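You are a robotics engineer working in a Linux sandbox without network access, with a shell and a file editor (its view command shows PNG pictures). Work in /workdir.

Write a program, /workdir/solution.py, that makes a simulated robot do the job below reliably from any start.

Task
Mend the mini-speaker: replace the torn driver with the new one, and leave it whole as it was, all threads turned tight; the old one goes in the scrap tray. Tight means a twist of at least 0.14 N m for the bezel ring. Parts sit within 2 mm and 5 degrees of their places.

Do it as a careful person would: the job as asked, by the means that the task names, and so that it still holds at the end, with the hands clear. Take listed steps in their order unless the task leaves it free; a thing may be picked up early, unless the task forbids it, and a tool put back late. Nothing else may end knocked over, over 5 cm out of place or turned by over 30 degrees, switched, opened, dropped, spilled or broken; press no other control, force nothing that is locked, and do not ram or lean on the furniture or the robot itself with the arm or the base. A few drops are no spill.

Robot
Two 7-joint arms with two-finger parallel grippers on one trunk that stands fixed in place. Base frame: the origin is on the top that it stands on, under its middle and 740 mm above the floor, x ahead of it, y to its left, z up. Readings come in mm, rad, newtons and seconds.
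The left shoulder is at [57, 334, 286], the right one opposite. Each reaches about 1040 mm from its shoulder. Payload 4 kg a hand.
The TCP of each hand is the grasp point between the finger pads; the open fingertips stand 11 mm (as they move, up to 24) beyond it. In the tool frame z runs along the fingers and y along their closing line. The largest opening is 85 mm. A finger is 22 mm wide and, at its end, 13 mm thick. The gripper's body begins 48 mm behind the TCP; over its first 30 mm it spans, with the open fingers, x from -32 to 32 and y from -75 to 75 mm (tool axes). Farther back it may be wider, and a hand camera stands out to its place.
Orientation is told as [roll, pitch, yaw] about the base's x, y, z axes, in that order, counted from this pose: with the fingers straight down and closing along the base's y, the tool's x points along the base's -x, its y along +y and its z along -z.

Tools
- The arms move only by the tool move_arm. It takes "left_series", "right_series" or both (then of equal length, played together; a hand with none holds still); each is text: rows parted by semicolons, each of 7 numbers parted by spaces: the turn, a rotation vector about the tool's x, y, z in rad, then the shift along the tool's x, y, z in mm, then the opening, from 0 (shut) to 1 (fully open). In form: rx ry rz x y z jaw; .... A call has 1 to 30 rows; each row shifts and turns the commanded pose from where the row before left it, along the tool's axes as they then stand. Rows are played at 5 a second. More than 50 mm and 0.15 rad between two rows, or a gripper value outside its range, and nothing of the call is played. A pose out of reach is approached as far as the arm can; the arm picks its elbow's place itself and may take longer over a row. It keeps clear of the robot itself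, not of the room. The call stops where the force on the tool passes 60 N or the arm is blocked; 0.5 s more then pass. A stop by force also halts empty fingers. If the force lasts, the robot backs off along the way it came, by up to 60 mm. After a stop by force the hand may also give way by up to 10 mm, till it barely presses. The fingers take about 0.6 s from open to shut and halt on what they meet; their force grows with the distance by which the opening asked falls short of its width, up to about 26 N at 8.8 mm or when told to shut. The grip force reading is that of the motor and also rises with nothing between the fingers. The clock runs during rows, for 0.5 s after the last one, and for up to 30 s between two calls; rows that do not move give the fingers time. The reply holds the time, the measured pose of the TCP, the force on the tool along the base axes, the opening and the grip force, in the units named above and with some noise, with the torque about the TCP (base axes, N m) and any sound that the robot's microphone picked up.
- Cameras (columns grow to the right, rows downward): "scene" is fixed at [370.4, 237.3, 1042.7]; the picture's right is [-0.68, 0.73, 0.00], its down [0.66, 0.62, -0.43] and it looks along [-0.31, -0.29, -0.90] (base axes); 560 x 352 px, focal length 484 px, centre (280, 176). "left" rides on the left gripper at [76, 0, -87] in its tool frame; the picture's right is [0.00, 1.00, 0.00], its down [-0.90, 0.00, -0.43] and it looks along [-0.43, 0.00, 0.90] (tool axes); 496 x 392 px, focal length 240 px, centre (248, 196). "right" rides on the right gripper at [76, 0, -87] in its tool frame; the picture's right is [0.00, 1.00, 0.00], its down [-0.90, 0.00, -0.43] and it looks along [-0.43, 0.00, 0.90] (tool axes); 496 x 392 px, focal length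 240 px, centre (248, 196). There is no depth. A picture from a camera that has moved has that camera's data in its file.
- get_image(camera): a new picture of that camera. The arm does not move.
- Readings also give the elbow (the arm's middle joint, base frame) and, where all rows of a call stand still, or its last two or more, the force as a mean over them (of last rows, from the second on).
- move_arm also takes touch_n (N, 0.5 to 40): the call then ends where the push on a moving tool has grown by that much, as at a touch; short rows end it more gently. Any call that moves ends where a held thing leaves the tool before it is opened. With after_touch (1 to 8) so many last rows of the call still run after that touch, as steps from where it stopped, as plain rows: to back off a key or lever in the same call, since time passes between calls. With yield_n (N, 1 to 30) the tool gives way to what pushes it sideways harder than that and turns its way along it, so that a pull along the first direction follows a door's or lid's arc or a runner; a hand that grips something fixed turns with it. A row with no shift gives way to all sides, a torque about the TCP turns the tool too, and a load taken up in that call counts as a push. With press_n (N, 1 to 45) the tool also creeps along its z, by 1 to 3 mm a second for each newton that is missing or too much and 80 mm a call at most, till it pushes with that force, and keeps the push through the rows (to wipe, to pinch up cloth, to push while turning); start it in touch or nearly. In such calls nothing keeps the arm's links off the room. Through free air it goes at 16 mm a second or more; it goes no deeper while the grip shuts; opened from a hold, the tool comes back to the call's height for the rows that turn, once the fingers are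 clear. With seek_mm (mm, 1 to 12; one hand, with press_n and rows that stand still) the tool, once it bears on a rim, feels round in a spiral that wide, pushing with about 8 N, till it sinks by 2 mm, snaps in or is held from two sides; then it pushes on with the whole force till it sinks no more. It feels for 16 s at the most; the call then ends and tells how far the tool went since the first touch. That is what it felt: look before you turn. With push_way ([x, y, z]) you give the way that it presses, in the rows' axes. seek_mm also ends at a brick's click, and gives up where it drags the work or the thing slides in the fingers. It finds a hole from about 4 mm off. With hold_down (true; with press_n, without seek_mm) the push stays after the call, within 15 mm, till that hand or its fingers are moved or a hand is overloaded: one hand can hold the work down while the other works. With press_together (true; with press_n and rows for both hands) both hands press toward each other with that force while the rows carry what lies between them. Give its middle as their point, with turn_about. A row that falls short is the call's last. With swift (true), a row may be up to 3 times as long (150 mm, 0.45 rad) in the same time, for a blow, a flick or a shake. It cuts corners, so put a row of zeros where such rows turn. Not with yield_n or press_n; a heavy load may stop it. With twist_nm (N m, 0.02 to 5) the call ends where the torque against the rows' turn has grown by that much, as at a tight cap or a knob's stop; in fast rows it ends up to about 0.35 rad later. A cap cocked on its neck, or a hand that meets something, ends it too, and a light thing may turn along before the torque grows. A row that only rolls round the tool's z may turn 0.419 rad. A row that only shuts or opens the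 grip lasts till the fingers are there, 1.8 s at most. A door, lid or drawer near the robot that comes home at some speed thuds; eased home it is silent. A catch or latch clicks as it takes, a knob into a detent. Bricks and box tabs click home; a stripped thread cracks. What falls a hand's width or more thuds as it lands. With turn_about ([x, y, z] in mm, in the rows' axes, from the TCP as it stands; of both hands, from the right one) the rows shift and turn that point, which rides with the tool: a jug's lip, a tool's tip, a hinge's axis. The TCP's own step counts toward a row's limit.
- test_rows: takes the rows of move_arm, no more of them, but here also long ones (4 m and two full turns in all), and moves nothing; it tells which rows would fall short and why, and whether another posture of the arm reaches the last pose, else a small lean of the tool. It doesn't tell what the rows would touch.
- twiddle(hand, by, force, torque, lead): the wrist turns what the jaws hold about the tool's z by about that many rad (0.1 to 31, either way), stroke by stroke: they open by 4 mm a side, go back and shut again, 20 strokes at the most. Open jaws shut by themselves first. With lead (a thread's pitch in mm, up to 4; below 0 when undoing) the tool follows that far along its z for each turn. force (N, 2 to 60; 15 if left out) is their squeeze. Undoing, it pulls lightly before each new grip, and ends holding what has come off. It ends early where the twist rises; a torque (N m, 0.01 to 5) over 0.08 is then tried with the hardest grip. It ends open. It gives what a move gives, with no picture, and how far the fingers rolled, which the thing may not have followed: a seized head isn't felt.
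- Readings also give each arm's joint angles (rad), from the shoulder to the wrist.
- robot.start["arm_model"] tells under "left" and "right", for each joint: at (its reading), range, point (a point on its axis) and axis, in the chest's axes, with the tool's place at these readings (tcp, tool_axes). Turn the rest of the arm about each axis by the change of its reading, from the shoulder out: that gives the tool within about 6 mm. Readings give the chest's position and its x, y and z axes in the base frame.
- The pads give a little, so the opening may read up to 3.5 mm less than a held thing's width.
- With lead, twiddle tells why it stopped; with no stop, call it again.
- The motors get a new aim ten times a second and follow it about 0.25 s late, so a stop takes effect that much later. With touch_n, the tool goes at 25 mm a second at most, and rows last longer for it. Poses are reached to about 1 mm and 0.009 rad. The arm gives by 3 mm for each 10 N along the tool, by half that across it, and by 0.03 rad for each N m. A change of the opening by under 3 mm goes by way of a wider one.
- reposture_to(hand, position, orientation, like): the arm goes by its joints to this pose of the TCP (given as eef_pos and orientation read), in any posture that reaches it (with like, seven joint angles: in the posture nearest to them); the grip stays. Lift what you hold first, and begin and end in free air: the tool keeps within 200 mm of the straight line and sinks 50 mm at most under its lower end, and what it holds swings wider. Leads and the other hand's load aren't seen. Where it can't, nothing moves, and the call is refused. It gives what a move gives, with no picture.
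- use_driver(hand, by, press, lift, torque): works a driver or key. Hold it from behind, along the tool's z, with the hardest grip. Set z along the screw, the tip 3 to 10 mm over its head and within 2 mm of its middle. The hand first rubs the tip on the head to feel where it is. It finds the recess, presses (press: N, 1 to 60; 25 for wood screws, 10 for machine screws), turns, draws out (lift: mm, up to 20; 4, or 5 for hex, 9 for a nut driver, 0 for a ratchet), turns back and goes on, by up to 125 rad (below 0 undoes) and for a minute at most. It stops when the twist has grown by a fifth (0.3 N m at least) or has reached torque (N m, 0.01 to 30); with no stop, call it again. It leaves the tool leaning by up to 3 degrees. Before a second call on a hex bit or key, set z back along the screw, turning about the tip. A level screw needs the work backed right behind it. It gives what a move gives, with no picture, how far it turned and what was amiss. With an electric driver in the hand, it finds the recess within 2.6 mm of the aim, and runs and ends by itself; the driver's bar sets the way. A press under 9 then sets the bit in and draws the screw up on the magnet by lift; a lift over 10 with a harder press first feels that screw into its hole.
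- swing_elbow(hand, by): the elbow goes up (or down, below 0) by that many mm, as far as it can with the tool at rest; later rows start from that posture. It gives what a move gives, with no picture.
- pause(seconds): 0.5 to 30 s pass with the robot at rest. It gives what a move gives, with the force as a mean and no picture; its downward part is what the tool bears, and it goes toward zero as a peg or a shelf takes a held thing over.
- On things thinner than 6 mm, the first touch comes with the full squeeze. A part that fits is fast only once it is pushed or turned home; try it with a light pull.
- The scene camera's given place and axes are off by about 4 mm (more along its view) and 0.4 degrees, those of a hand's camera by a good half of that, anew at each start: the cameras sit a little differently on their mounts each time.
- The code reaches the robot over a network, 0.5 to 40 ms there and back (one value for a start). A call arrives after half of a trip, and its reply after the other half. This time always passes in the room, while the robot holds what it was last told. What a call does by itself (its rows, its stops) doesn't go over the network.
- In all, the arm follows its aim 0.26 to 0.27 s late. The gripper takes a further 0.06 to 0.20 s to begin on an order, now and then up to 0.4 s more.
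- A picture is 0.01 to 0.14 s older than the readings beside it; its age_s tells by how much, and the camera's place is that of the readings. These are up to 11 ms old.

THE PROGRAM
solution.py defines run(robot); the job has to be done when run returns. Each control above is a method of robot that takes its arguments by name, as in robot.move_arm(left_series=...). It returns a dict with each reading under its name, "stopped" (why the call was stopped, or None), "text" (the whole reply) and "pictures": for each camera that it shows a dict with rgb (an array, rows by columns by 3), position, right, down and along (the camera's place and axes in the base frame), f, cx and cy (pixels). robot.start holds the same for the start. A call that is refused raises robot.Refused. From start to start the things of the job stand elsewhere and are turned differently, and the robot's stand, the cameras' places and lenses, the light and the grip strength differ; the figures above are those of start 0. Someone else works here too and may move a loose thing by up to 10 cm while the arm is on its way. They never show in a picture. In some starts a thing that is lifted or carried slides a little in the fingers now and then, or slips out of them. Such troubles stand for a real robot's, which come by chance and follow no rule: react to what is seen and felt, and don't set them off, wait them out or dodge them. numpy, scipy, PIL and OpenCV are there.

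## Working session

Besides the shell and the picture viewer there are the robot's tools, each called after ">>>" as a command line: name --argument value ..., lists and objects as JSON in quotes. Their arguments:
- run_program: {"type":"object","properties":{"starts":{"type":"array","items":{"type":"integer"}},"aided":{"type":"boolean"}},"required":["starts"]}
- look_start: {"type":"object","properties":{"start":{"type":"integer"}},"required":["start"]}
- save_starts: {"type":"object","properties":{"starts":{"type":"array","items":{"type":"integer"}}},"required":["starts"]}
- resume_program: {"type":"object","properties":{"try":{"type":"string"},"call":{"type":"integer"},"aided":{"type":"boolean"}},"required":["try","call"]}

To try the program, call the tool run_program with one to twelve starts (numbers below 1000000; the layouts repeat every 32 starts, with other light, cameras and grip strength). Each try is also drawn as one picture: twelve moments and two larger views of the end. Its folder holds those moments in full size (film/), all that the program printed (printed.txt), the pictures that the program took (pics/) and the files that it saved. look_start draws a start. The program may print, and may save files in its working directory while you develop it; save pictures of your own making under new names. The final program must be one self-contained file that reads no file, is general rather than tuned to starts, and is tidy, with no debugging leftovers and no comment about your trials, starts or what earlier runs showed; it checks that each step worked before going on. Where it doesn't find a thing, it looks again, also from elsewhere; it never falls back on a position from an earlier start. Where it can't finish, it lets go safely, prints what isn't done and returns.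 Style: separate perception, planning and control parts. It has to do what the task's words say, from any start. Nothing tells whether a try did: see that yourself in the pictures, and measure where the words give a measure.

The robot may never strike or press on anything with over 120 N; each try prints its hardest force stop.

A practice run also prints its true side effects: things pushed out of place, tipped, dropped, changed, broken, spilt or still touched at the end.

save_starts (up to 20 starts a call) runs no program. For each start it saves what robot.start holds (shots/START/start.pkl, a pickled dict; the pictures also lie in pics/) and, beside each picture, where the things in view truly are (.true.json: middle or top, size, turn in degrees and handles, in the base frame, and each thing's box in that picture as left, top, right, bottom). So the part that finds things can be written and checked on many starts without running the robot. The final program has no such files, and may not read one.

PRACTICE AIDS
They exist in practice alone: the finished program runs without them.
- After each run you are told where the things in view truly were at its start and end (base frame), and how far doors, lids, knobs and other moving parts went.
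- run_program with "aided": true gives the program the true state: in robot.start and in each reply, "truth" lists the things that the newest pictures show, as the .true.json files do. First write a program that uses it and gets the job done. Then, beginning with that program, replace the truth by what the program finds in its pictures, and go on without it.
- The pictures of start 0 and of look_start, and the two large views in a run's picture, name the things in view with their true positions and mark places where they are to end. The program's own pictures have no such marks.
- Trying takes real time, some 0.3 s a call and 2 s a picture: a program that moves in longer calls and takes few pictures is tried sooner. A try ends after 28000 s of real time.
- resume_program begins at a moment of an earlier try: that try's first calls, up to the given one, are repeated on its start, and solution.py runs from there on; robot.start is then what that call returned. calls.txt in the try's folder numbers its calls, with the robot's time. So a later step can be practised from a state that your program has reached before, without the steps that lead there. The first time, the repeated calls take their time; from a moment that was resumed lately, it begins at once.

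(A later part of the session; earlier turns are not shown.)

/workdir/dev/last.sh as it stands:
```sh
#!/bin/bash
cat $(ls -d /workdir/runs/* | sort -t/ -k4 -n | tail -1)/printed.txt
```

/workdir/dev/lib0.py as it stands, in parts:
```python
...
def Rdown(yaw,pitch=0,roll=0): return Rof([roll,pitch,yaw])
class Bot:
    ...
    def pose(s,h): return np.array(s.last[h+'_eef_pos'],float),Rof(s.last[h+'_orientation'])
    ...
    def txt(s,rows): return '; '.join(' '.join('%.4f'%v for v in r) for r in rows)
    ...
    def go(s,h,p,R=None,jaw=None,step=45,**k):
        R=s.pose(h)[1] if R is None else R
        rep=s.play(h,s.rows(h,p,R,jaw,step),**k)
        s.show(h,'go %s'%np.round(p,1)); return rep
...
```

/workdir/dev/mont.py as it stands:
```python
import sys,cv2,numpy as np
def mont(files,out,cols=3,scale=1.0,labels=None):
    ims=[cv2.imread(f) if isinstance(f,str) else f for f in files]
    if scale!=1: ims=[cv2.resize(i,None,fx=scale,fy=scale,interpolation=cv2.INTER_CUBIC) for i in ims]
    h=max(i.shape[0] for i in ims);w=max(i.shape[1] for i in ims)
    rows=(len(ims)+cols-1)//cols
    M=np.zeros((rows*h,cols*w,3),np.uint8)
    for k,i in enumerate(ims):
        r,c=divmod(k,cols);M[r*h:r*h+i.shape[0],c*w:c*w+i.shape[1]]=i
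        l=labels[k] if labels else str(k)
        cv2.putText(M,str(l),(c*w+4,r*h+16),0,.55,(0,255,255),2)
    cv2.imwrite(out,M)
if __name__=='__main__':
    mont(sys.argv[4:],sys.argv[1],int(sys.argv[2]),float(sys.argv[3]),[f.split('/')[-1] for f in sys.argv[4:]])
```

>>> run_program --starts '[8]' --aided true

```text
start 8: the program ran to its end; ended at 281 s after 255 calls; force stops 0; side effects: can bezel is still touched; picture: runs/017_start8/film.png
truly, at the start (base frame, mm): mini-speaker body middle [149.0, -36.0, 27.0], turned -46.0 degrees; new driver middle [130.0, -205.0, 14.0], turned 173.0 degrees; mesh cap middle [149.0, -36.0, 68.0], turned -46.0 degrees; bezel ring middle [149.0, -36.0, 61.0], turned -46.0 degrees; torn driver middle [149.0, -36.0, 53.0], turned -46.0 degrees; can scrap top [120.0, 110.0, 4.0], turned -90.0 degrees; leaflet middle [418.0, -31.0, 133.0], turned -87.0 degrees; lid middle [550.0, -480.0, 153.0], turned -70.0 degrees; penetrating oil can middle [550.0, -480.0, 81.0], turned -70.0 degrees; glue bottle middle [550.0, 320.0, 88.0], turned -90.0 degrees
truly, at the end (base frame, mm): mini-speaker body middle [152.0, -45.0, 27.0], turned -32.0 degrees; new driver middle [130.0, -205.0, 14.0], turned 173.0 degrees; mesh cap middle [153.0, -45.0, 68.0], turned -32.0 degrees; bezel ring middle [152.0, -45.0, 61.0], turned 14.0 degrees; torn driver middle [152.0, -45.0, 53.0], turned -32.0 degrees; can scrap top [120.0, 110.0, 4.0], turned -90.0 degrees; scrap tray middle [120.0, 110.0, 14.0], turned -90.0 degrees; leaflet middle [418.0, -31.0, 133.0], turned -87.0 degrees; lid middle [550.0, -480.0, 153.0], turned -70.0 degrees; penetrating oil can middle [550.0, -480.0, 81.0], turned -70.0 degrees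; cross screwdriver middle [250.0, 369.0, 101.0], turned -90.0 degrees
.0, 0.211] F [0.4, 0.1, 9.7] M [0.14, 0.03, 0.01] w 58.2 30.9 
     truth r body [151.0, -41.0, 27.0] y36.0 t0; sh cap [151.0, -40.0, 68.0] y36.0 t0; l ring [151.0, -41.0, 62.0] y112.0 t0
press | t 230.9 p [150.3, -41.2, 73.6] o [0.0, 0.002, 2.612] F [0.5, 1.2, 7.5] M [0.09, 0.01, -0.03] w 58.7 31.0 
fwd | t 232.3 p [150.3, -41.3, 73.4] o [0.0, 0.002, 1.813] F [0.4, 2.0, 10.3] M [0.07, -0.05, 0.0] w 58.7 30.7 
fwd | t 233.6 p [150.2, -41.3, 73.2] o [0.0, 0.002, 1.013] F [0.8, 2.5, 9.9] M [0.11, 0.0, 0.04] w 58.7 30.4 
fwd | t 234.9 p [150.2, -41.3, 73.0] o [-0.002, 0.0, 0.213] F [-1.0, 2.1, 8.8] M [0.12, 0.02, 0.01] w 58.7 30.5 
     truth r body [150.0, -41.0, 27.0] y36.0 t0; sh cap [150.0, -41.0, 68.0] y36.0 t0; l ring [150.0, -41.0, 62.0] y-26.0 t0
press | t 247.1 p [150.8, -42.2, 73.3] o [-0.002, 0.002, 2.613] F [0.7, 1.5, 7.3] M [0.05, -0.01, 0.03] w 58.6 30.4 
fwd | t 248.5 p [150.3, -42.8, 73.1] o [-0.002, 0.003, 1.812] F [-1.4, 2.6, 9.9] M [0.04, -0.02, 0.03] w 58.6 30.4 
fwd | t 249.8 p [149.8, -43.0, 72.9] o [-0.002, -0.004, 1.012] F [-2.2, 1.6, 8.3] M [0.05, -0.01, 0.02] w 58.6 30.7 
fwd | t 251.2 p [150.1, -43.6, 72.6] o [-0.002, -0.002, 0.208] F [-1.4, 1.4, 8.0] M [0.07, -0.02, 0.02] w 58.6 30.7 
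     truth r body [151.0, -43.0, 27.0] y34.0 t0; sh cap [151.0, -42.0, 68.0] y34.0 t0; l ring [151.0, -43.0, 61.0] y-163.0 t0
press | t 265.2 p [151.6, -43.6, 73.5] o [-0.002, 0.0, 2.611] F [-1.5, 2.5, 9.8] M [0.08, 0.0, -0.01] w 58.3 30.5 
fwd | t 266.5 p [151.3, -43.7, 73.3] o [-0.002, 0.002, 1.819] F [1.0, -1.5, 8.4] M [0.12, -0.01, 0.01] w 58.3 30.7 
fwd | t 267.9 p [150.9, -43.7, 73.1] o [-0.002, 0.0, 1.016] F [1.3, 1.9, 10.7] M [0.12, 0.04, 0.02] w 58.3 30.8 
fwd | t 269.2 p [150.5, -43.9, 72.9] o [-0.002, 0.002, 0.218] F [-1.6, 0.9, 9.0] M [0.17, -0.01, 0.11] w 58.3 30.6 
     truth r body [151.0, -44.0, 27.0] y13.0 t0; sh cap [151.0, -43.0, 68.0] y14.0 t0; l ring [151.0, -44.0, 61.0] y60.0 t0
press | t 278.1 p [151.0, -44.0, 73.7] o [-0.002, 0.002, 2.615] F [1.1, 1.0, 12.6] M [0.16, 0.04, -0.01] w 58.8 30.9 
fwd | t 280.6 p [151.8, -45.0, 73.7] o [-0.002, 0.006, 1.817] F [-0.3, 0.2, 1.3] M [-0.01, -0.01, 0.04] w 58.8 30.6 stopped in row 4 (left hand): the torque grew by the amount asked; the commanded pose is n
     truth r body [152.0, -45.0, 27.0] y-32.0 t0; sh cap [153.0, -45.0, 68.0] y-32.0 t0; l ring [152.0, -45.0, 61.0] y14.0 t0
stopped in row 4 (left hand): the torque grew by the amount asked; the commanded pose is now the measured one
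```

```bash
cd /workdir; dev/last.sh | head -n -18 | cut -c1-150
```

```text
go [300  13 361] | t 1.5 p [300.6, 11.7, 361.3] o [0.0, -0.002, 0.0] F [-0.4, 0.0, 0.9] M [-0.02, 0.0, -0.01] w 85.2 g 0.1 q [0.798, 0.211, -0.159, 1.
go [149. -36. 120.] | t 3.6 p [146.9, -35.3, 118.8] o [0.002, -0.002, 0.0] F [0.3, -0.4, 0.4] M [0.0, -0.01, 0.0] w 49.4 g 0.0 q [1.178, 0.438, -0.209
turn | t 13.9 p [148.5, -38.0, 97.3] o [0.004, -0.009, -2.791] F [-4.0, -0.2, 16.6] M [0.02, 0.05, 0.02] w 50.1 3.8 
     truth r body [150.0, -37.0, 27.0] y-45.0 t0; sh cap [150.0, -37.0, 68.0] y-45.0 t0; l ring [150.0, -37.0, 62.0] y151.0 t0
touch | t 26.4 p [149.6, -36.0, 97.9] o [0.0, -0.003, -0.527] F [-0.5, -0.7, 1.1] M [0.0, 0.06, 0.02] w 48.4 0.5 stopped in row 8 (left hand): the for
turn | t 28.2 p [149.7, -36.3, 97.5] o [0.0, 0.0, -0.518] F [-1.3, 1.9, 13.4] M [0.17, -0.05, 0.04] w 49.6 3.1 
     truth r body [150.0, -37.0, 27.0] y-45.0 t0; sh cap [151.0, -37.0, 68.0] y-45.0 t0; l ring [150.0, -37.0, 62.0] y151.0 t0
touch | t 40.5 p [149.9, -37.0, 98.1] o [0.004, 0.0, -0.007] F [0.1, 0.2, 1.3] M [0.01, 0.02, -0.03] w 48.3 0.0 stopped in row 8 (left hand): the forc
turn | t 45.0 p [149.8, -37.8, 98.0] o [0.0, -0.002, 2.792] F [-2.5, 1.7, 14.1] M [0.09, -0.02, 0.07] w 49.7 2.9 
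     truth r body [150.0, -37.0, 27.0] y-45.0 t0; sh cap [151.0, -37.0, 68.0] y-45.0 t0; l ring [150.0, -37.0, 63.0] y-48.0 t0
touch | t 51.3 p [150.8, -38.3, 98.6] o [-0.002, 0.002, 0.002] F [-0.4, 0.3, -0.1] M [-0.02, -0.03, 0.0] w 48.4 0.0 stopped in row 6 (left hand): the 
turn | t 55.8 p [149.9, -37.7, 98.5] o [-0.004, 0.009, 2.805] F [0.2, 2.4, 15.7] M [0.21, -0.01, 0.0] w 49.8 4.1 
     truth r body [150.0, -38.0, 27.0] y-45.0 t0; sh cap [151.0, -37.0, 68.0] y-45.0 t0; l ring [150.0, -38.0, 63.0] y112.0 t0
touch | t 68.5 p [149.3, -37.5, 99.3] o [0.001, -0.003, 0.0] F [0.7, 0.2, 1.1] M [-0.02, 0.01, 0.0] w 48.4 0.1 stopped in row 6 (left hand): the force
turn | t 73.0 p [150.2, -38.6, 99.4] o [0.0, 0.002, 2.8] F [1.5, 1.4, 11.7] M [0.17, -0.06, -0.03] w 49.5 2.7 
     truth r body [150.0, -38.0, 27.0] y-44.0 t0; sh cap [150.0, -37.0, 68.0] y-44.0 t0; l ring [150.0, -38.0, 64.0] y-86.0 t0
touch | t 84.5 p [150.1, -37.6, 99.8] o [0.002, -0.003, 0.0] F [0.3, 0.4, 0.7] M [-0.04, 0.03, -0.01] w 48.2 0.1 stopped in row 7 (left hand): the for
turn | t 89.0 p [149.6, -38.6, 99.7] o [-0.004, 0.007, 2.799] F [-0.4, 0.8, 14.3] M [0.13, 0.02, -0.02] w 49.6 3.4 
     truth r body [150.0, -38.0, 27.0] y-44.0 t0; sh cap [150.0, -37.0, 68.0] y-44.0 t0; l ring [150.0, -38.0, 64.0] y74.0 t0
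touch | t 97.4 p [150.4, -38.1, 100.1] o [0.0, 0.0, 0.002] F [0.5, 0.0, 1.1] M [-0.03, 0.03, 0.0] w 48.3 0.1 stopped in row 6 (left hand): the force o
shut | t 108.5 p [150.8, -38.4, 76.1] o [0.002, 0.0, 1.002] F [0.0, -0.3, 0.6] M [0.02, 0.03, -0.01] w 58.7 30.5 
     truth r body [151.0, -38.0, 27.0] y-44.0 t0; sh cap [151.0, -37.0, 68.0] y-44.0 t0; l ring [151.0, -39.0, 111.0] y74.0 t0
touch | t 116.5 p [229.7, -130.3, 27.2] o [0.0, 0.0, 1.0] F [-0.9, -0.8, 0.6] M [0.07, 0.04, 0.01] w 58.7 30.2 stopped in row 1 (left hand): the force
     truth r body [151.0, -38.0, 27.0] y-44.0 t0; sh cap [151.0, -37.0, 68.0] y-44.0 t0; l ring [230.0, -130.0, 15.0] y74.0 t0
shut | t 127.6 p [150.6, -37.4, 86.4] o [0.002, -0.003, 1.002] F [0.2, -1.3, 0.0] M [0.01, 0.03, 0.01] w 47.3 30.6 
touch | t 135.5 p [240.9, -29.7, 23.7] o [0.002, 0.0, 1.002] F [0.3, 0.4, 0.6] M [0.03, 0.01, 0.01] w 47.3 29.9 stopped in row 1 (left hand): the forc
     truth r body [151.0, -38.0, 27.0] y-44.0 t0; sh cap [241.0, -30.0, 5.0] y-44.0 t0; l ring [230.0, -130.0, 15.0] y74.0 t0
shut | t 146.9 p [240.8, -30.7, 24.1] o [-0.003, -0.004, 0.999] F [0.0, 0.1, 0.5] M [-0.01, 0.0, -0.04] w 47.1 30.7 
touch | t 155.4 p [151.0, -38.9, 87.4] o [0.002, -0.002, 1.004] F [0.2, -0.4, -0.2] M [0.01, -0.01, 0.02] w 47.1 30.7 stopped in row 1 (left hand): th
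     truth r body [151.0, -38.0, 27.0] y-44.0 t0; sh cap [152.0, -38.0, 68.0] y-44.0 t0; l ring [230.0, -130.0, 15.0] y74.0 t0
     truth r body [151.0, -38.0, 27.0] y-44.0 t0; sh cap [152.0, -38.0, 68.0] y-44.0 t0; l ring [230.0, -130.0, 15.0] y74.0 t0
shut | t 166.4 p [230.0, -129.8, 26.8] o [0.002, 0.003, 0.994] F [-0.4, -0.9, -0.2] M [0.01, -0.02, 0.0] w 59.1 30.1 
touch | t 178.5 p [151.1, -37.8, 76.1] o [0.0, -0.002, 1.004] F [0.2, -0.1, 0.1] M [0.03, 0.07, 0.0] w 59.1 30.8 stopped in row 1 (left hand): the for
     truth r body [151.0, -38.0, 27.0] y-44.0 t0; sh cap [152.0, -38.0, 68.0] y-44.0 t0; l ring [151.0, -38.0, 64.0] y74.0 t0
press | t 180.2 p [151.3, -38.5, 76.1] o [0.0, -0.002, 1.002] F [2.9, 2.5, 7.6] M [0.04, 0.11, -0.02] w 59.1 30.3 
     truth r body [151.0, -39.0, 27.0] y-45.0 t0; sh cap [152.0, -39.0, 68.0] y-45.0 t0; l ring [151.0, -39.0, 64.0] y74.0 t0
back | t 181.2 p [150.0, -39.1, 75.7] o [0.0, 0.002, 1.4] F [-0.1, -0.9, 7.1] M [-0.06, -0.02, -0.09] w 59.1 30.4 
back | t 182.1 p [150.1, -39.0, 75.4] o [0.0, 0.001, 1.796] F [0.4, 0.1, 7.6] M [0.06, 0.07, -0.07] w 59.1 31.2 
back | t 183.1 p [150.7, -38.9, 74.9] o [0.0, 0.002, 2.206] F [-0.7, 0.1, 5.0] M [-0.01, -0.07, -0.08] w 59.1 30.5 
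back | t 184.0 p [150.5, -38.0, 74.6] o [0.0, -0.002, 2.603] F [-0.9, 0.6, 6.5] M [0.04, -0.01, -0.1] w 59.1 30.5 
     truth r body [151.0, -38.0, 27.0] y43.0 t0; sh cap [151.0, -37.0, 68.0] y44.0 t0; l ring [151.0, -38.0, 64.0] y164.0 t0
fwd | t 185.4 p [150.8, -37.7, 74.4] o [0.0, -0.004, 1.804] F [-0.1, 1.2, 7.2] M [0.01, 0.08, 0.04] w 59.1 30.9 
fwd | t 186.7 p [150.9, -37.8, 74.2] o [0.0, -0.003, 1.01] F [1.5, 0.6, 6.5] M [0.05, -0.01, 0.0] w 59.1 30.3 
fwd | t 188.0 p [149.9, -38.0, 74.0] o [0.0, -0.003, 0.208] F [0.7, 0.5, 6.4] M [0.0, 0.06, 0.04] w 59.1 30.7 
     truth r body [150.0, -38.0, 27.0] y40.0 t0; sh cap [150.0, -37.0, 68.0] y41.0 t0; l ring [150.0, -38.0, 63.0] y27.0 t0
press | t 198.9 p [150.1, -39.6, 74.7] o [-0.002, -0.003, 2.604] F [-0.6, 1.3, 7.8] M [0.05, 0.0, 0.0] w 59.0 31.1 
fwd | t 200.2 p [149.9, -39.6, 74.5] o [-0.002, -0.002, 1.808] F [-0.3, 0.6, 7.5] M [0.12, 0.07, 0.0] w 59.0 31.2 
fwd | t 201.6 p [149.8, -39.6, 74.4] o [0.0, 0.0, 1.009] F [-2.5, 0.9, 7.2] M [0.06, -0.02, 0.01] w 59.0 31.1 
fwd | t 202.9 p [149.6, -39.5, 74.3] o [-0.002, -0.002, 0.206] F [-1.7, 0.8, 7.8] M [0.05, 0.02, -0.02] w 59.0 30.9 
     truth r body [150.0, -39.0, 27.0] y40.0 t0; sh cap [150.0, -38.0, 68.0] y40.0 t0; l ring [150.0, -39.0, 63.0] y-111.0 t0
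press | t 217.0 p [150.0, -38.2, 74.3] o [0.004, 0.0, 2.604] F [-0.9, 1.8, 7.9] M [-0.02, 0.21, -0.03] w 58.2 30.8 
fwd | t 218.4 p [150.5, -39.7, 73.9] o [0.004, 0.002, 1.808] F [0.3, 1.3, 9.9] M [-0.01, 0.14, 0.03] w 58.2 30.8 
fwd | t 219.7 p [150.8, -39.8, 73.6] o [0.002, 0.002, 1.005] F [2.0, 1.4, 9.1] M [0.14, 0.09, 0.01] w 58.2 30.8 
fwd | t 221.0 p [151.0, -40.5, 73.5] o [0.002, 0.0, 0.211] F [0.4, 0.1, 9.7] M [0.14, 0.03, 0.01] w 58.2 30.9 
     truth r body [151.0, -41.0, 27.0] y36.0 t0; sh cap [151.0, -40.0, 68.0] y36.0 t0; l ring [151.0, -41.0, 62.0] y112.0 t0
press | t 230.9 p [150.3, -41.2, 73.6] o [0.0, 0.002, 2.612] F [0.5, 1.2, 7.5] M [0.09, 0.01, -0.03] w 58.7 31.0 
```

```bash
cd /workdir; cat > dev/t13.py <<'E'
import re,time
def run(robot):
    b=Bot(robot); h='left'
    b.go('right',[350,-380,340])
    b.go(h,[300,13,361]); b.go(h,[220,-60,200],Rdown(1.5))
    out={}
    t0=time.time()
    for z in (24,76,125,200,330):
      for yaw in np.radians([-45,0,45,90,135,180,225]):
        line=[]
        for a in np.radians([-100,-80,-60,-40,-20,0,20]):
            u=np.array([np.cos(a),np.sin(a),0]); p0=u*200+[0,0,z]
            P,R=b.pose(h); R1=Rdown(yaw)
            rows=[[0,0,-(yaw-1.5),0,0,0,1]]; Rn=R@Rot.from_rotvec([0,0,-(yaw-1.5)]).as_matrix()
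            rows.append([0,0,0,*(Rn.T@(p0-P)),1]); rows+=[[0,0,0,*(Rn.T@(-u*6)),1]]*28
            t=robot.test_rows(left_series=b.txt(rows))['text']
            m=re.search(r'\(row (\d+): ([^;]*);',t)
            if m:
                k=int(m.group(1)); line.append('%3d%s'%(200-6*(k-3),'' if 'body' in m.group(2) else '*')); out[m.group(2)]=t
            else: line.append(' ok'); out['ok']=t
        print(z,int(round(np.degrees(yaw))),line,flush=True)
    print(out,time.time()-t0)
E
cat dev/lib0.py dev/t13.py > solution.py
```

```text
(no output)
```

>>> run_program --starts '[8]' --aided true

```text
start 8: the program ran to its end; ended at 7 s after 248 calls; force stops 0; side effects: none; picture: runs/018_start8/film.png
truly, at the start (base frame, mm): mini-speaker body middle [149.0, -36.0, 27.0], turned -46.0 degrees; new driver middle [130.0, -205.0, 14.0], turned 173.0 degrees; mesh cap middle [149.0, -36.0, 68.0], turned -46.0 degrees; bezel ring middle [149.0, -36.0, 61.0], turned -46.0 degrees; torn driver middle [149.0, -36.0, 53.0], turned -46.0 degrees; can scrap top [120.0, 110.0, 4.0], turned -90.0 degrees; leaflet middle [418.0, -31.0, 133.0], turned -87.0 degrees; lid middle [550.0, -480.0, 153.0], turned -70.0 degrees; penetrating oil can middle [550.0, -480.0, 81.0], turned -70.0 degrees; glue bottle middle [550.0, 320.0, 88.0], turned -90.0 degrees
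truly, at the end (base frame, mm): mini-speaker body middle [149.0, -36.0, 27.0], turned -46.0 degrees; new driver middle [130.0, -205.0, 14.0], turned 173.0 degrees; mesh cap middle [149.0, -36.0, 68.0], turned -46.0 degrees; bezel ring middle [149.0, -36.0, 61.0], turned -46.0 degrees; torn driver middle [149.0, -36.0, 53.0], turned -46.0 degrees; can scrap top [120.0, 110.0, 4.0], turned -90.0 degrees; leaflet middle [418.0, -31.0, 133.0], turned -87.0 degrees; scrap tray middle [120.0, 110.0, 14.0], turned -90.0 degrees; lid middle [550.0, -480.0, 153.0], turned -70.0 degrees; penetrating oil can middle [550.0, -480.0, 81.0], turned -70.0 degrees; cross screwdriver middle [250.0, 369.0, 101.0], turned -90.0 degrees
[' 74', ' 98', '110', '110', '104', ' 92', ' 86']
24 90 [' 74', '206', ' 68', ' 92', '110', '116', '110']
24 135 [' 98', ' 80', ' 74', ' 68', ' 68', ' 92', '110']
24 180 ['110', '110', '104', ' 86', ' 68', ' 68', ' 74']
24 225 [' 92', ' 98', '110', '110', '104', ' 92', ' 74']
76 -45 [' 98', ' 92', '104', ' 98', ' 74', ' 68', ' 86']
76 0 [' 98', ' 86', ' 80', ' 80', ' 86', ' 98', ' 92']
76 45 [' 74', ' 74', ' 86', ' 92', ' 86', ' 68', ' 74']
76 90 [' 74', '206', ' 62', ' 68', ' 86', ' 98', ' 92']
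76 135 [' 74', ' 68', ' 62', ' 62', ' 56', ' 62', ' 86']
76 180 [' 98', ' 86', ' 80', ' 62', ' 62', ' 56', ' 62']
76 225 [' 80', ' 74', ' 92', ' 92', ' 86', ' 68', ' 50']
125 -45 [' 98', ' 92', ' 92', ' 80', ' 62', ' 56', ' 56']
125 0 [' 98', ' 68', ' 68', ' 68', ' 80', ' 86', ' 80']
125 45 [' 74', ' 68', ' 86', ' 80', ' 62', ' 56', ' 62']
125 90 [' 74', '206*', ' 50', ' 56', ' 68', ' 86', ' 74']
125 135 [' 68', '206*', ' 50', ' 50', ' 38', ' 38', ' 62']
125 180 [' 98', ' 74', ' 56', ' 50', ' 50', ' 44', ' 50']
125 225 [' 68', ' 68', ' 86', ' 80', ' 62', ' 44', ' 38']
200 -45 [' 92', ' 92', ' 80', ' 50', ' 38', ' 38', ' ok']
200 0 [' 86', ' 62', ' 56', ' 50', ' 62', ' 62', ' 62']
200 45 [' 68', ' 80', ' 74', ' 56', ' 38', ' ok', ' 38']
200 90 [' 56', '206*', ' 44', ' 44', ' 56', ' 62', ' 56']
200 135 [' 62', ' 44', ' 38', ' ok', ' ok', ' ok', ' ok']
200 180 [' 86', ' 44', ' ok', ' ok', ' ok', ' ok', ' ok']
200 225 [' 68', ' 80', ' 74', ' 56', ' 38', ' ok', ' ok']
330 -45 [' 92', ' 62', ' ok', ' ok', ' ok', ' ok', ' ok']
330 0 [' 56', ' ok', ' ok', ' 38', ' ok', ' ok', ' ok']
330 45 [' 80', ' 38', ' ok', ' ok', ' ok', ' ok', ' ok']
330 90 [' ok', ' ok', ' ok', ' ok', ' ok', ' ok', ' ok']
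330 135 [' ok', ' ok', ' ok', ' ok', ' ok', ' ok', ' ok']
330 180 [' ok', ' ok', ' ok', ' ok', ' ok', ' ok', ' ok']
330 225 [' 80', ' 56', ' ok', ' ok', ' ok', ' ok', ' ok']
{"the arm would meet the robot's body": "left hand would fall short: row 27, 30 (row 27: the arm would meet the robot's body; short by 4.0 mm and 0.0 rad; no clear posture reaches the last pose from here; it does with the tool turned by [0.192, 0.192, 0.0] rad about the base axes)", 'the arm would meet the other arm': 'left hand would fall short: row 2, 3, 4, 29, 30 (row 2: the arm would meet the other arm; short by 31.0 mm and 0.0 rad; no clear posture reaches the last pose from here; it does with the tool turned by [0.192, 0.192, 0.0] rad about the base axes)', 'ok': 'every row is in reach'} 207.1451380252838
```

```bash
cd /workdir; dev/last.sh | head -12 | cut -c1-150; python3 - <<'E'
import sys; sys.path.insert(0,'dev')
from mont import mont
import cv2,pickle,numpy as np
ims=[]
for s in (26,6,10,22,24,12):
    p=pickle.load(open(f'shots/{s}/start.pkl','rb'))['pictures']['scene']
    def pr(X):
        d=np.array(X)-p['position']; z=d@p['along']; return np.array([p['cx']+p['f']*(d@p['right'])/z,p['cy']+p['f']*(d@p['down'])/z])
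    c=pr([0,0,90]).astype(int); x0=c[0]-80; y0=min(max(c[1]-90,0),352-160)
    im=cv2.resize(p['rgb'][y0:y0+160,x0:x0+160,::-1].copy(),None,fx=3.5,fy=3.5,interpolation=cv2.INTER_CUBIC)
    def ln(a,b_,col): cv2.line(im,tuple(((pr(a)-[x0,y0])*3.5).astype(int)),tuple(((pr(b_)-[x0,y0])*3.5).astype(int)),col,1)
    B=[(75,-25,110),(75,25,110),(-90,25,110),(-90,-25,110)]
    for i in range(4): ln(B[i],B[i-1],(0,255,255))
    for i in range(24): ln((45*np.cos(i/24*6.283),45*np.sin(i/24*6.283),0),(45*np.cos((i+1)/24*6.283),45*np.sin((i+1)/24*6.283),0),(0,0,255))
    ln((0,0,110),(-100,0,500),(255,0,255))
    ims.append(im)
mont(ims,'dev/m1.png',3)
E
```

```text
go [ 350 -380  340] | t 1.5 p [350.4, -377.9, 342.0] o [0.0, -0.002, 0.002] F [0.1, 0.6, 0.4] M [0.01, 0.01, 0.01] w 85.0 g 0.1 q [1.756, -0.684, 1.08
go [300  13 361] | t 2.9 p [299.7, 15.8, 363.3] o [0.0, -0.002, 0.0] F [0.5, -0.6, -0.3] M [0.01, -0.01, 0.01] w 85.2 g 0.0 q [0.792, 0.201, -0.159, 1
go [220 -60 200] | t 5.7 p [220.0, -60.7, 198.2] o [0.001, -0.003, 1.502] F [-0.5, 0.3, 0.2] M [0.0, 0.03, 0.01] w 85.2 g 0.1 q [1.203, 0.384, 0.031, 
24 -45 [' 98', ' 98', '110', '110', ' 86', ' 86', '110']
24 0 ['110', '110', '104', ' 86', ' 86', '110', ' 98']
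24 45 [' 74', ' 98', '110', '110', '104', ' 92', ' 86']
24 90 [' 74', '206', ' 68', ' 92', '110', '116', '110']
24 135 [' 98', ' 80', ' 74', ' 68', ' 68', ' 92', '110']
24 180 ['110', '110', '104', ' 86', ' 68', ' 68', ' 74']
24 225 [' 92', ' 98', '110', '110', '104', ' 92', ' 74']
76 -45 [' 98', ' 92', '104', ' 98', ' 74', ' 68', ' 86']
76 0 [' 98', ' 86', ' 80', ' 80', ' 86', ' 98', ' 92']
```

View /workdir/dev/m1.png

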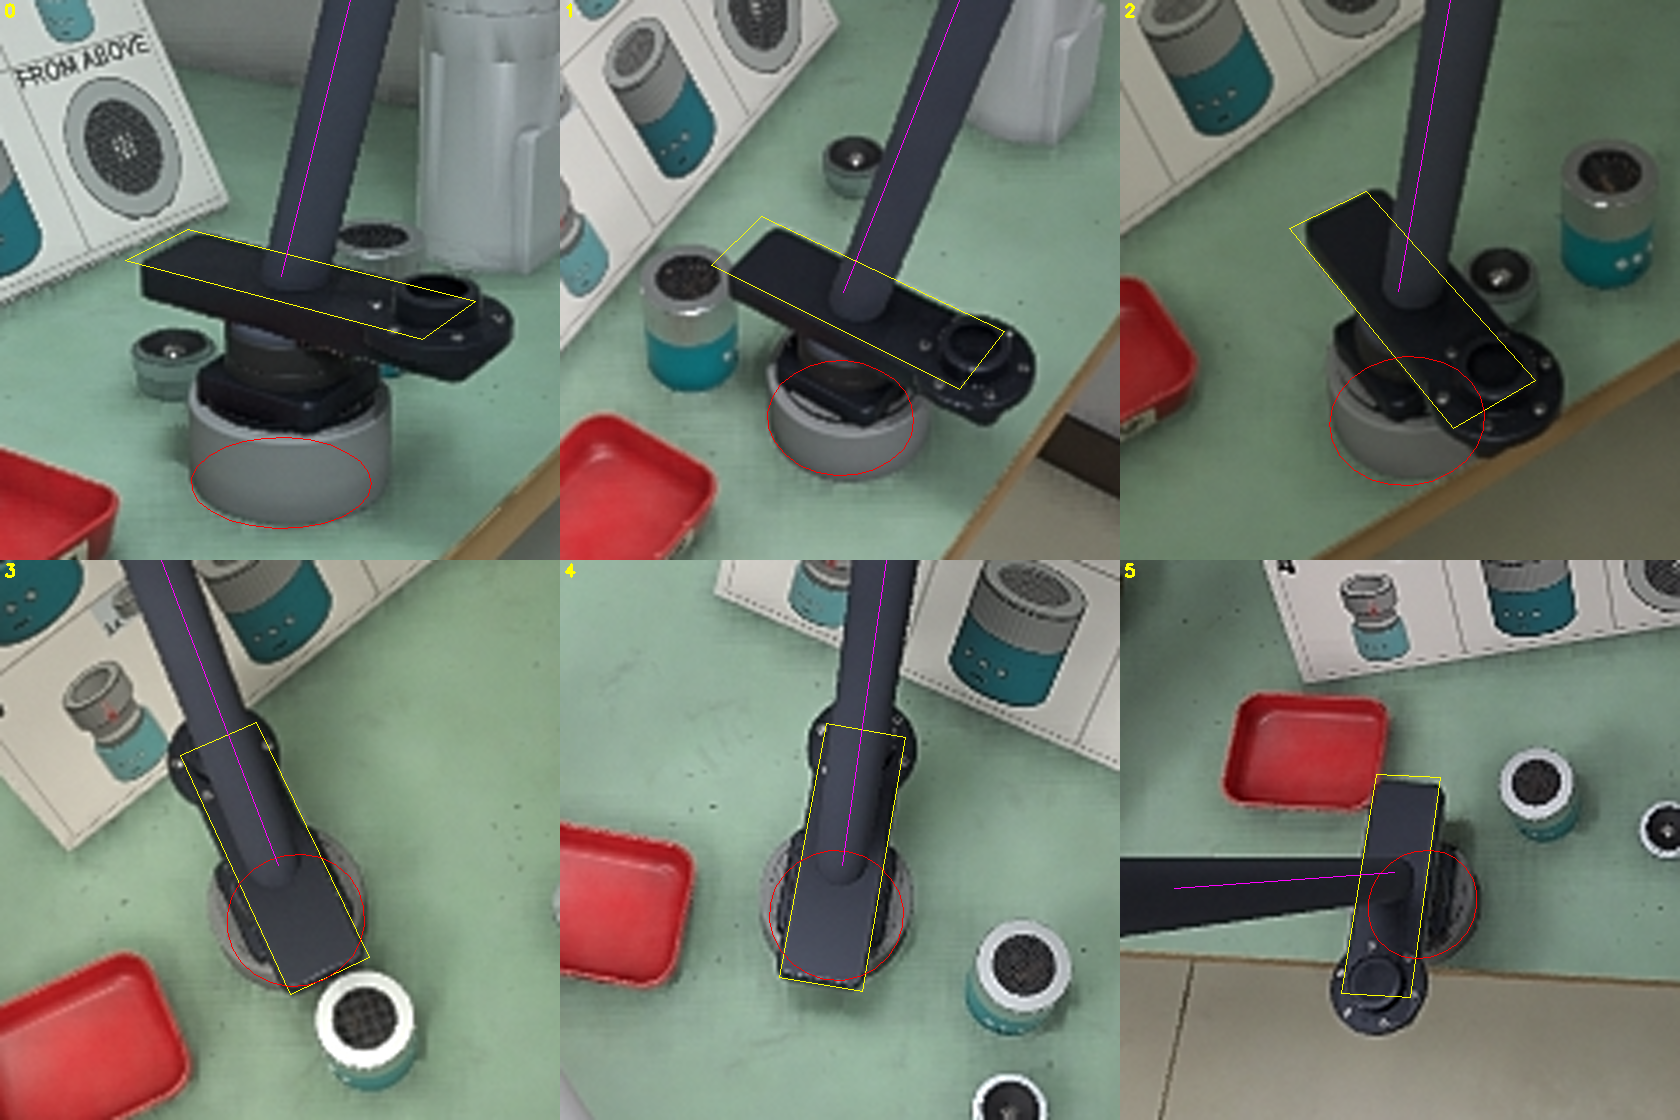

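```bash
cd /workdir; ls; ls dev runs; cat dev/lib0.py; cat dev/t12.py
```

```text
dev
pics
runs
shots
solution.py
start0
dev:
last.sh
lib0.py
m1.png
m2.png
mont.py
t1.py
t10.py
t11.py
t12.py
t13.py
t2.py
t3.py
t4.py
t5.py
t6.py
t7.py
t8.py
t9.py

runs:
002_start1
004_start8
005_start8
006_start8
007_start8
008_start8
009_start8
010_start8
011_start3
011_start8
012_start8
013_start8
014_start8
015_start8
016_start8
017_start8
018_start8
import numpy as np, math, os, sys, pickle
from scipy.spatial.transform import Rotation as Rot
R0=np.diag([-1.,1,-1])
def Rof(rpy): return Rot.from_euler('xyz',rpy).as_matrix()@R0
def rpy_of(R): return Rot.from_matrix(R@R0).as_euler('xyz')
def Rdown(yaw,pitch=0,roll=0): return Rof([roll,pitch,yaw])
class Bot:
    def __init__(s,robot):
        s.r=robot; s.last=robot.start; s.jaw={h:min(1,robot.start[h+'_width']/85) for h in('left','right')}
    def pose(s,h): return np.array(s.last[h+'_eef_pos'],float),Rof(s.last[h+'_orientation'])
    def call(s,name,quiet=False,**k):
        rep=getattr(s.r,name)(**k)
        if name!='test_rows': s.last={**s.last,**rep}
        return rep
    def rows(s,h,p1,R1,jaw=None,step=45,rs=0.14,start=None):
        p0,Ra=start or s.pose(h)
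        jaw=s.jaw[h] if jaw is None else jaw
        rv=Rot.from_matrix(Ra.T@R1).as_rotvec(); d=np.array(p1)-p0
        n=max(1,int(math.ceil(max(np.linalg.norm(d)/step,np.linalg.norm(rv)/rs))))
        out=[];R=Ra
        for i in range(n):
            out.append([*(rv/n),*(R.T@d/n),jaw]); R=R@Rot.from_rotvec(rv/n).as_matrix()
        return out
    def txt(s,rows): return '; '.join(' '.join('%.4f'%v for v in r) for r in rows)
    def play(s,h,rows,**k):
        for i in range(0,len(rows),30):
            rep=s.call('move_arm',**{h+'_series':s.txt(rows[i:i+30])},**k)
            s.jaw[h]=rows[-1][6]
            if rep['stopped']: break
        return rep
    def go(s,h,p,R=None,jaw=None,step=45,**k):
        R=s.pose(h)[1] if R is None else R
        rep=s.play(h,s.rows(h,p,R,jaw,step),**k)
        s.show(h,'go %s'%np.round(p,1)); return rep
    def show(s,h,tag=''):
        L=s.last
        print(tag,'| t',L['time'],'p',L[h+'_eef_pos'],'o',L[h+'_orientation'],'F',L[h+'_wrist_force'],'M',L[h+'_moment'],'w',L[h+'_width'],'g',L[h+'_gripper_force'],'q',L[h+'_joint angles'],'stop',L['stopped'],flush=True)
    def extra(s,rep):
        t=[l for l in rep['text'].split('\n') if not l.startswith(('left_','right_','chest','time'))]
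        if t: print('   >>',' / '.join(t))
    def fine(s,h,p,R=None,jaw=None,tol=0.5,n=4,**k):
        R=s.pose(h)[1] if R is None else R
        for i in range(n):
            rep=s.play(h,s.rows(h,p,R,jaw),**k)
            if np.linalg.norm(s.pose(h)[0]-p)<tol or rep['stopped']: break
        s.brief(h,'fine %s n%d'%(np.round(p,1),i)); return rep
    def brief(s,h,tag=''):
        L=s.last
        print(tag,'| t',L['time'],'p',L[h+'_eef_pos'],'o',L[h+'_orientation'],'F',L[h+'_wrist_force'],'M',L[h+'_moment'],'w',L[h+'_width'],L[h+'_gripper_force'],(L['stopped'] or '')[:90],flush=True)
        t=[l for l in L['text'].split('\n') if not l.startswith(('left','right','chest','time','stopped'))]
        if t: print('   >>',' / '.join(t))
def tr(rep,*names):
    o=[]
    for t in rep.get('truth',[]):
        if any(n in t['name'] for n in names): o.append('%s %s y%s t%s'%(t['name'][-6:],t.get('centre'),t.get('yaw'),t.get('tilt')))
    print('     truth','; '.join(o))
def run(robot):
    b=Bot(robot); h='left'; Y=1.0
    def look(show=True):
        r=b.call('get_image',camera=h)
        if show: tr(r,'body','ring','cap')
        return {t['name']:np.array(t['centre'])*[1,1,0] for t in r['truth'] if 'centre' in t}
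    R=Rdown(Y); Z=lambda z:np.array([0,0,z])
    def fine(p,R,jaw=None,tol=0.45):
        for i in range(8):
            b.play(h,b.rows(h,p,R,jaw))
            if np.linalg.norm((b.pose(h)[0]-p)*[1,1,0.5])<tol: break
    def pick(C,z,zup,jaw=0.9):
        b.play(h,b.rows(h,C+Z(zup),R,jaw)); fine(C+Z(z),R)
        b.play(h,[[0,0,0,0,0,0,0]]); b.brief(h,'shut')
        b.play(h,[[0,0,0,0,0,-3,0]]*4); b.play(h,b.rows(h,C+Z(zup),R))
    def sink(C,z,zmin):
        fine(C+Z(z),R)
        while b.pose(h)[0][2]>zmin:
            r=b.play(h,b.rows(h,C+Z(b.pose(h)[0][2]-3),R),touch_n=3)
            if r['stopped']: break
        b.brief(h,'touch')
    def put(C,z,zup,jaw=0.8,f=4):
        b.play(h,b.rows(h,C+Z(zup),R)); sink(C,z,15)
        b.play(h,[[0,0,0,0,0,0,jaw]]); b.play(h,b.rows(h,C+Z(zup),R))
    b.go(h,[300,13,361]); C=np.array([149,-36,0.]); j=49/85
    b.go(h,C+Z(120),Rdown(0),jaw=j); fine(C+Z(100),Rdown(0))
    b.play(h,[[0,0,0,0,0,1,j]]*10,touch_n=3)
    b.play(h,[[0,0,0,0,0,2,j]]*7)
    for s in range(6):
        b.play(h,[[0,0,-0.14,0,0,0,j]]*(5 if s==0 else 0)+[[0,0,0,0,0,-2,j]]*(4 if s==0 else 0)+[[0,0,-0.2,0,0,-0.048,j]]*14); b.brief(h,'turn')
        b.play(h,[[0,0,0,0,0,-4,j]]*3+[[0,0,0.4,0,0,0,j]]*(9 if s==0 else 7)); C=look()['mini-speaker body']
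        fine(C+Z(103),Rdown(0)); b.play(h,[[0,0,0,0,0,1,j]]*10,touch_n=3); b.brief(h,'touch')
        if s<5: b.play(h,[[0,0,0,0,0,2,j]]*3)
    b.play(h,[[0,0,0,0,0,-5,j]]*3)
    pick(C,76,125); look()
    A=np.array([230,-130,0.]); B=np.array([240,-30,0.])
    put(A,32,125,0.9)
    C=look()['mini-speaker body']
    pick(C,87,115); put(B,28,115); C=look()['mini-speaker body']
    pick(B,24,115); put(C,93,115); N=look()['bezel ring']; C=look()['mini-speaker body']
    pick(N,27,125); b.play(h,b.rows(h,C+Z(125),R)); 
    sink(C,102,70); look()
    b.play(h,[[0,0,0,0,0,1,0]]*3+[[0]*7]*3); b.brief(h,'press'); look()
    for i in range(4):
        b.play(h,[[0,0,-0.2,0,0,0,0]]*2); b.brief(h,'back')
    look()
    for s in range(7):
        for i in range(3):
            r=b.play(h,[[0,0,0.2,0,0,0.048,0]]*4,twist_nm=0.12); b.brief(h,'fwd')
            if r['stopped']: break
        look()
        if r['stopped']: print(r['stopped']); break
        b.play(h,[[0,0,0,0,0,-2,0]]); z=b.pose(h)[0][2]
        b.play(h,[[0,0,0,0,0,0,0.9]]); C=look(False)['mini-speaker body']
        b.play(h,[[0,0,-0.4,0,0,0,0.9]]*6)
        fine(C+[0,0,z],b.pose(h)[1]); b.play(h,[[0]*7]); b.play(h,[[0,0,0,0,0,1,0]]*4+[[0]*7]*3); b.brief(h,'press')
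```

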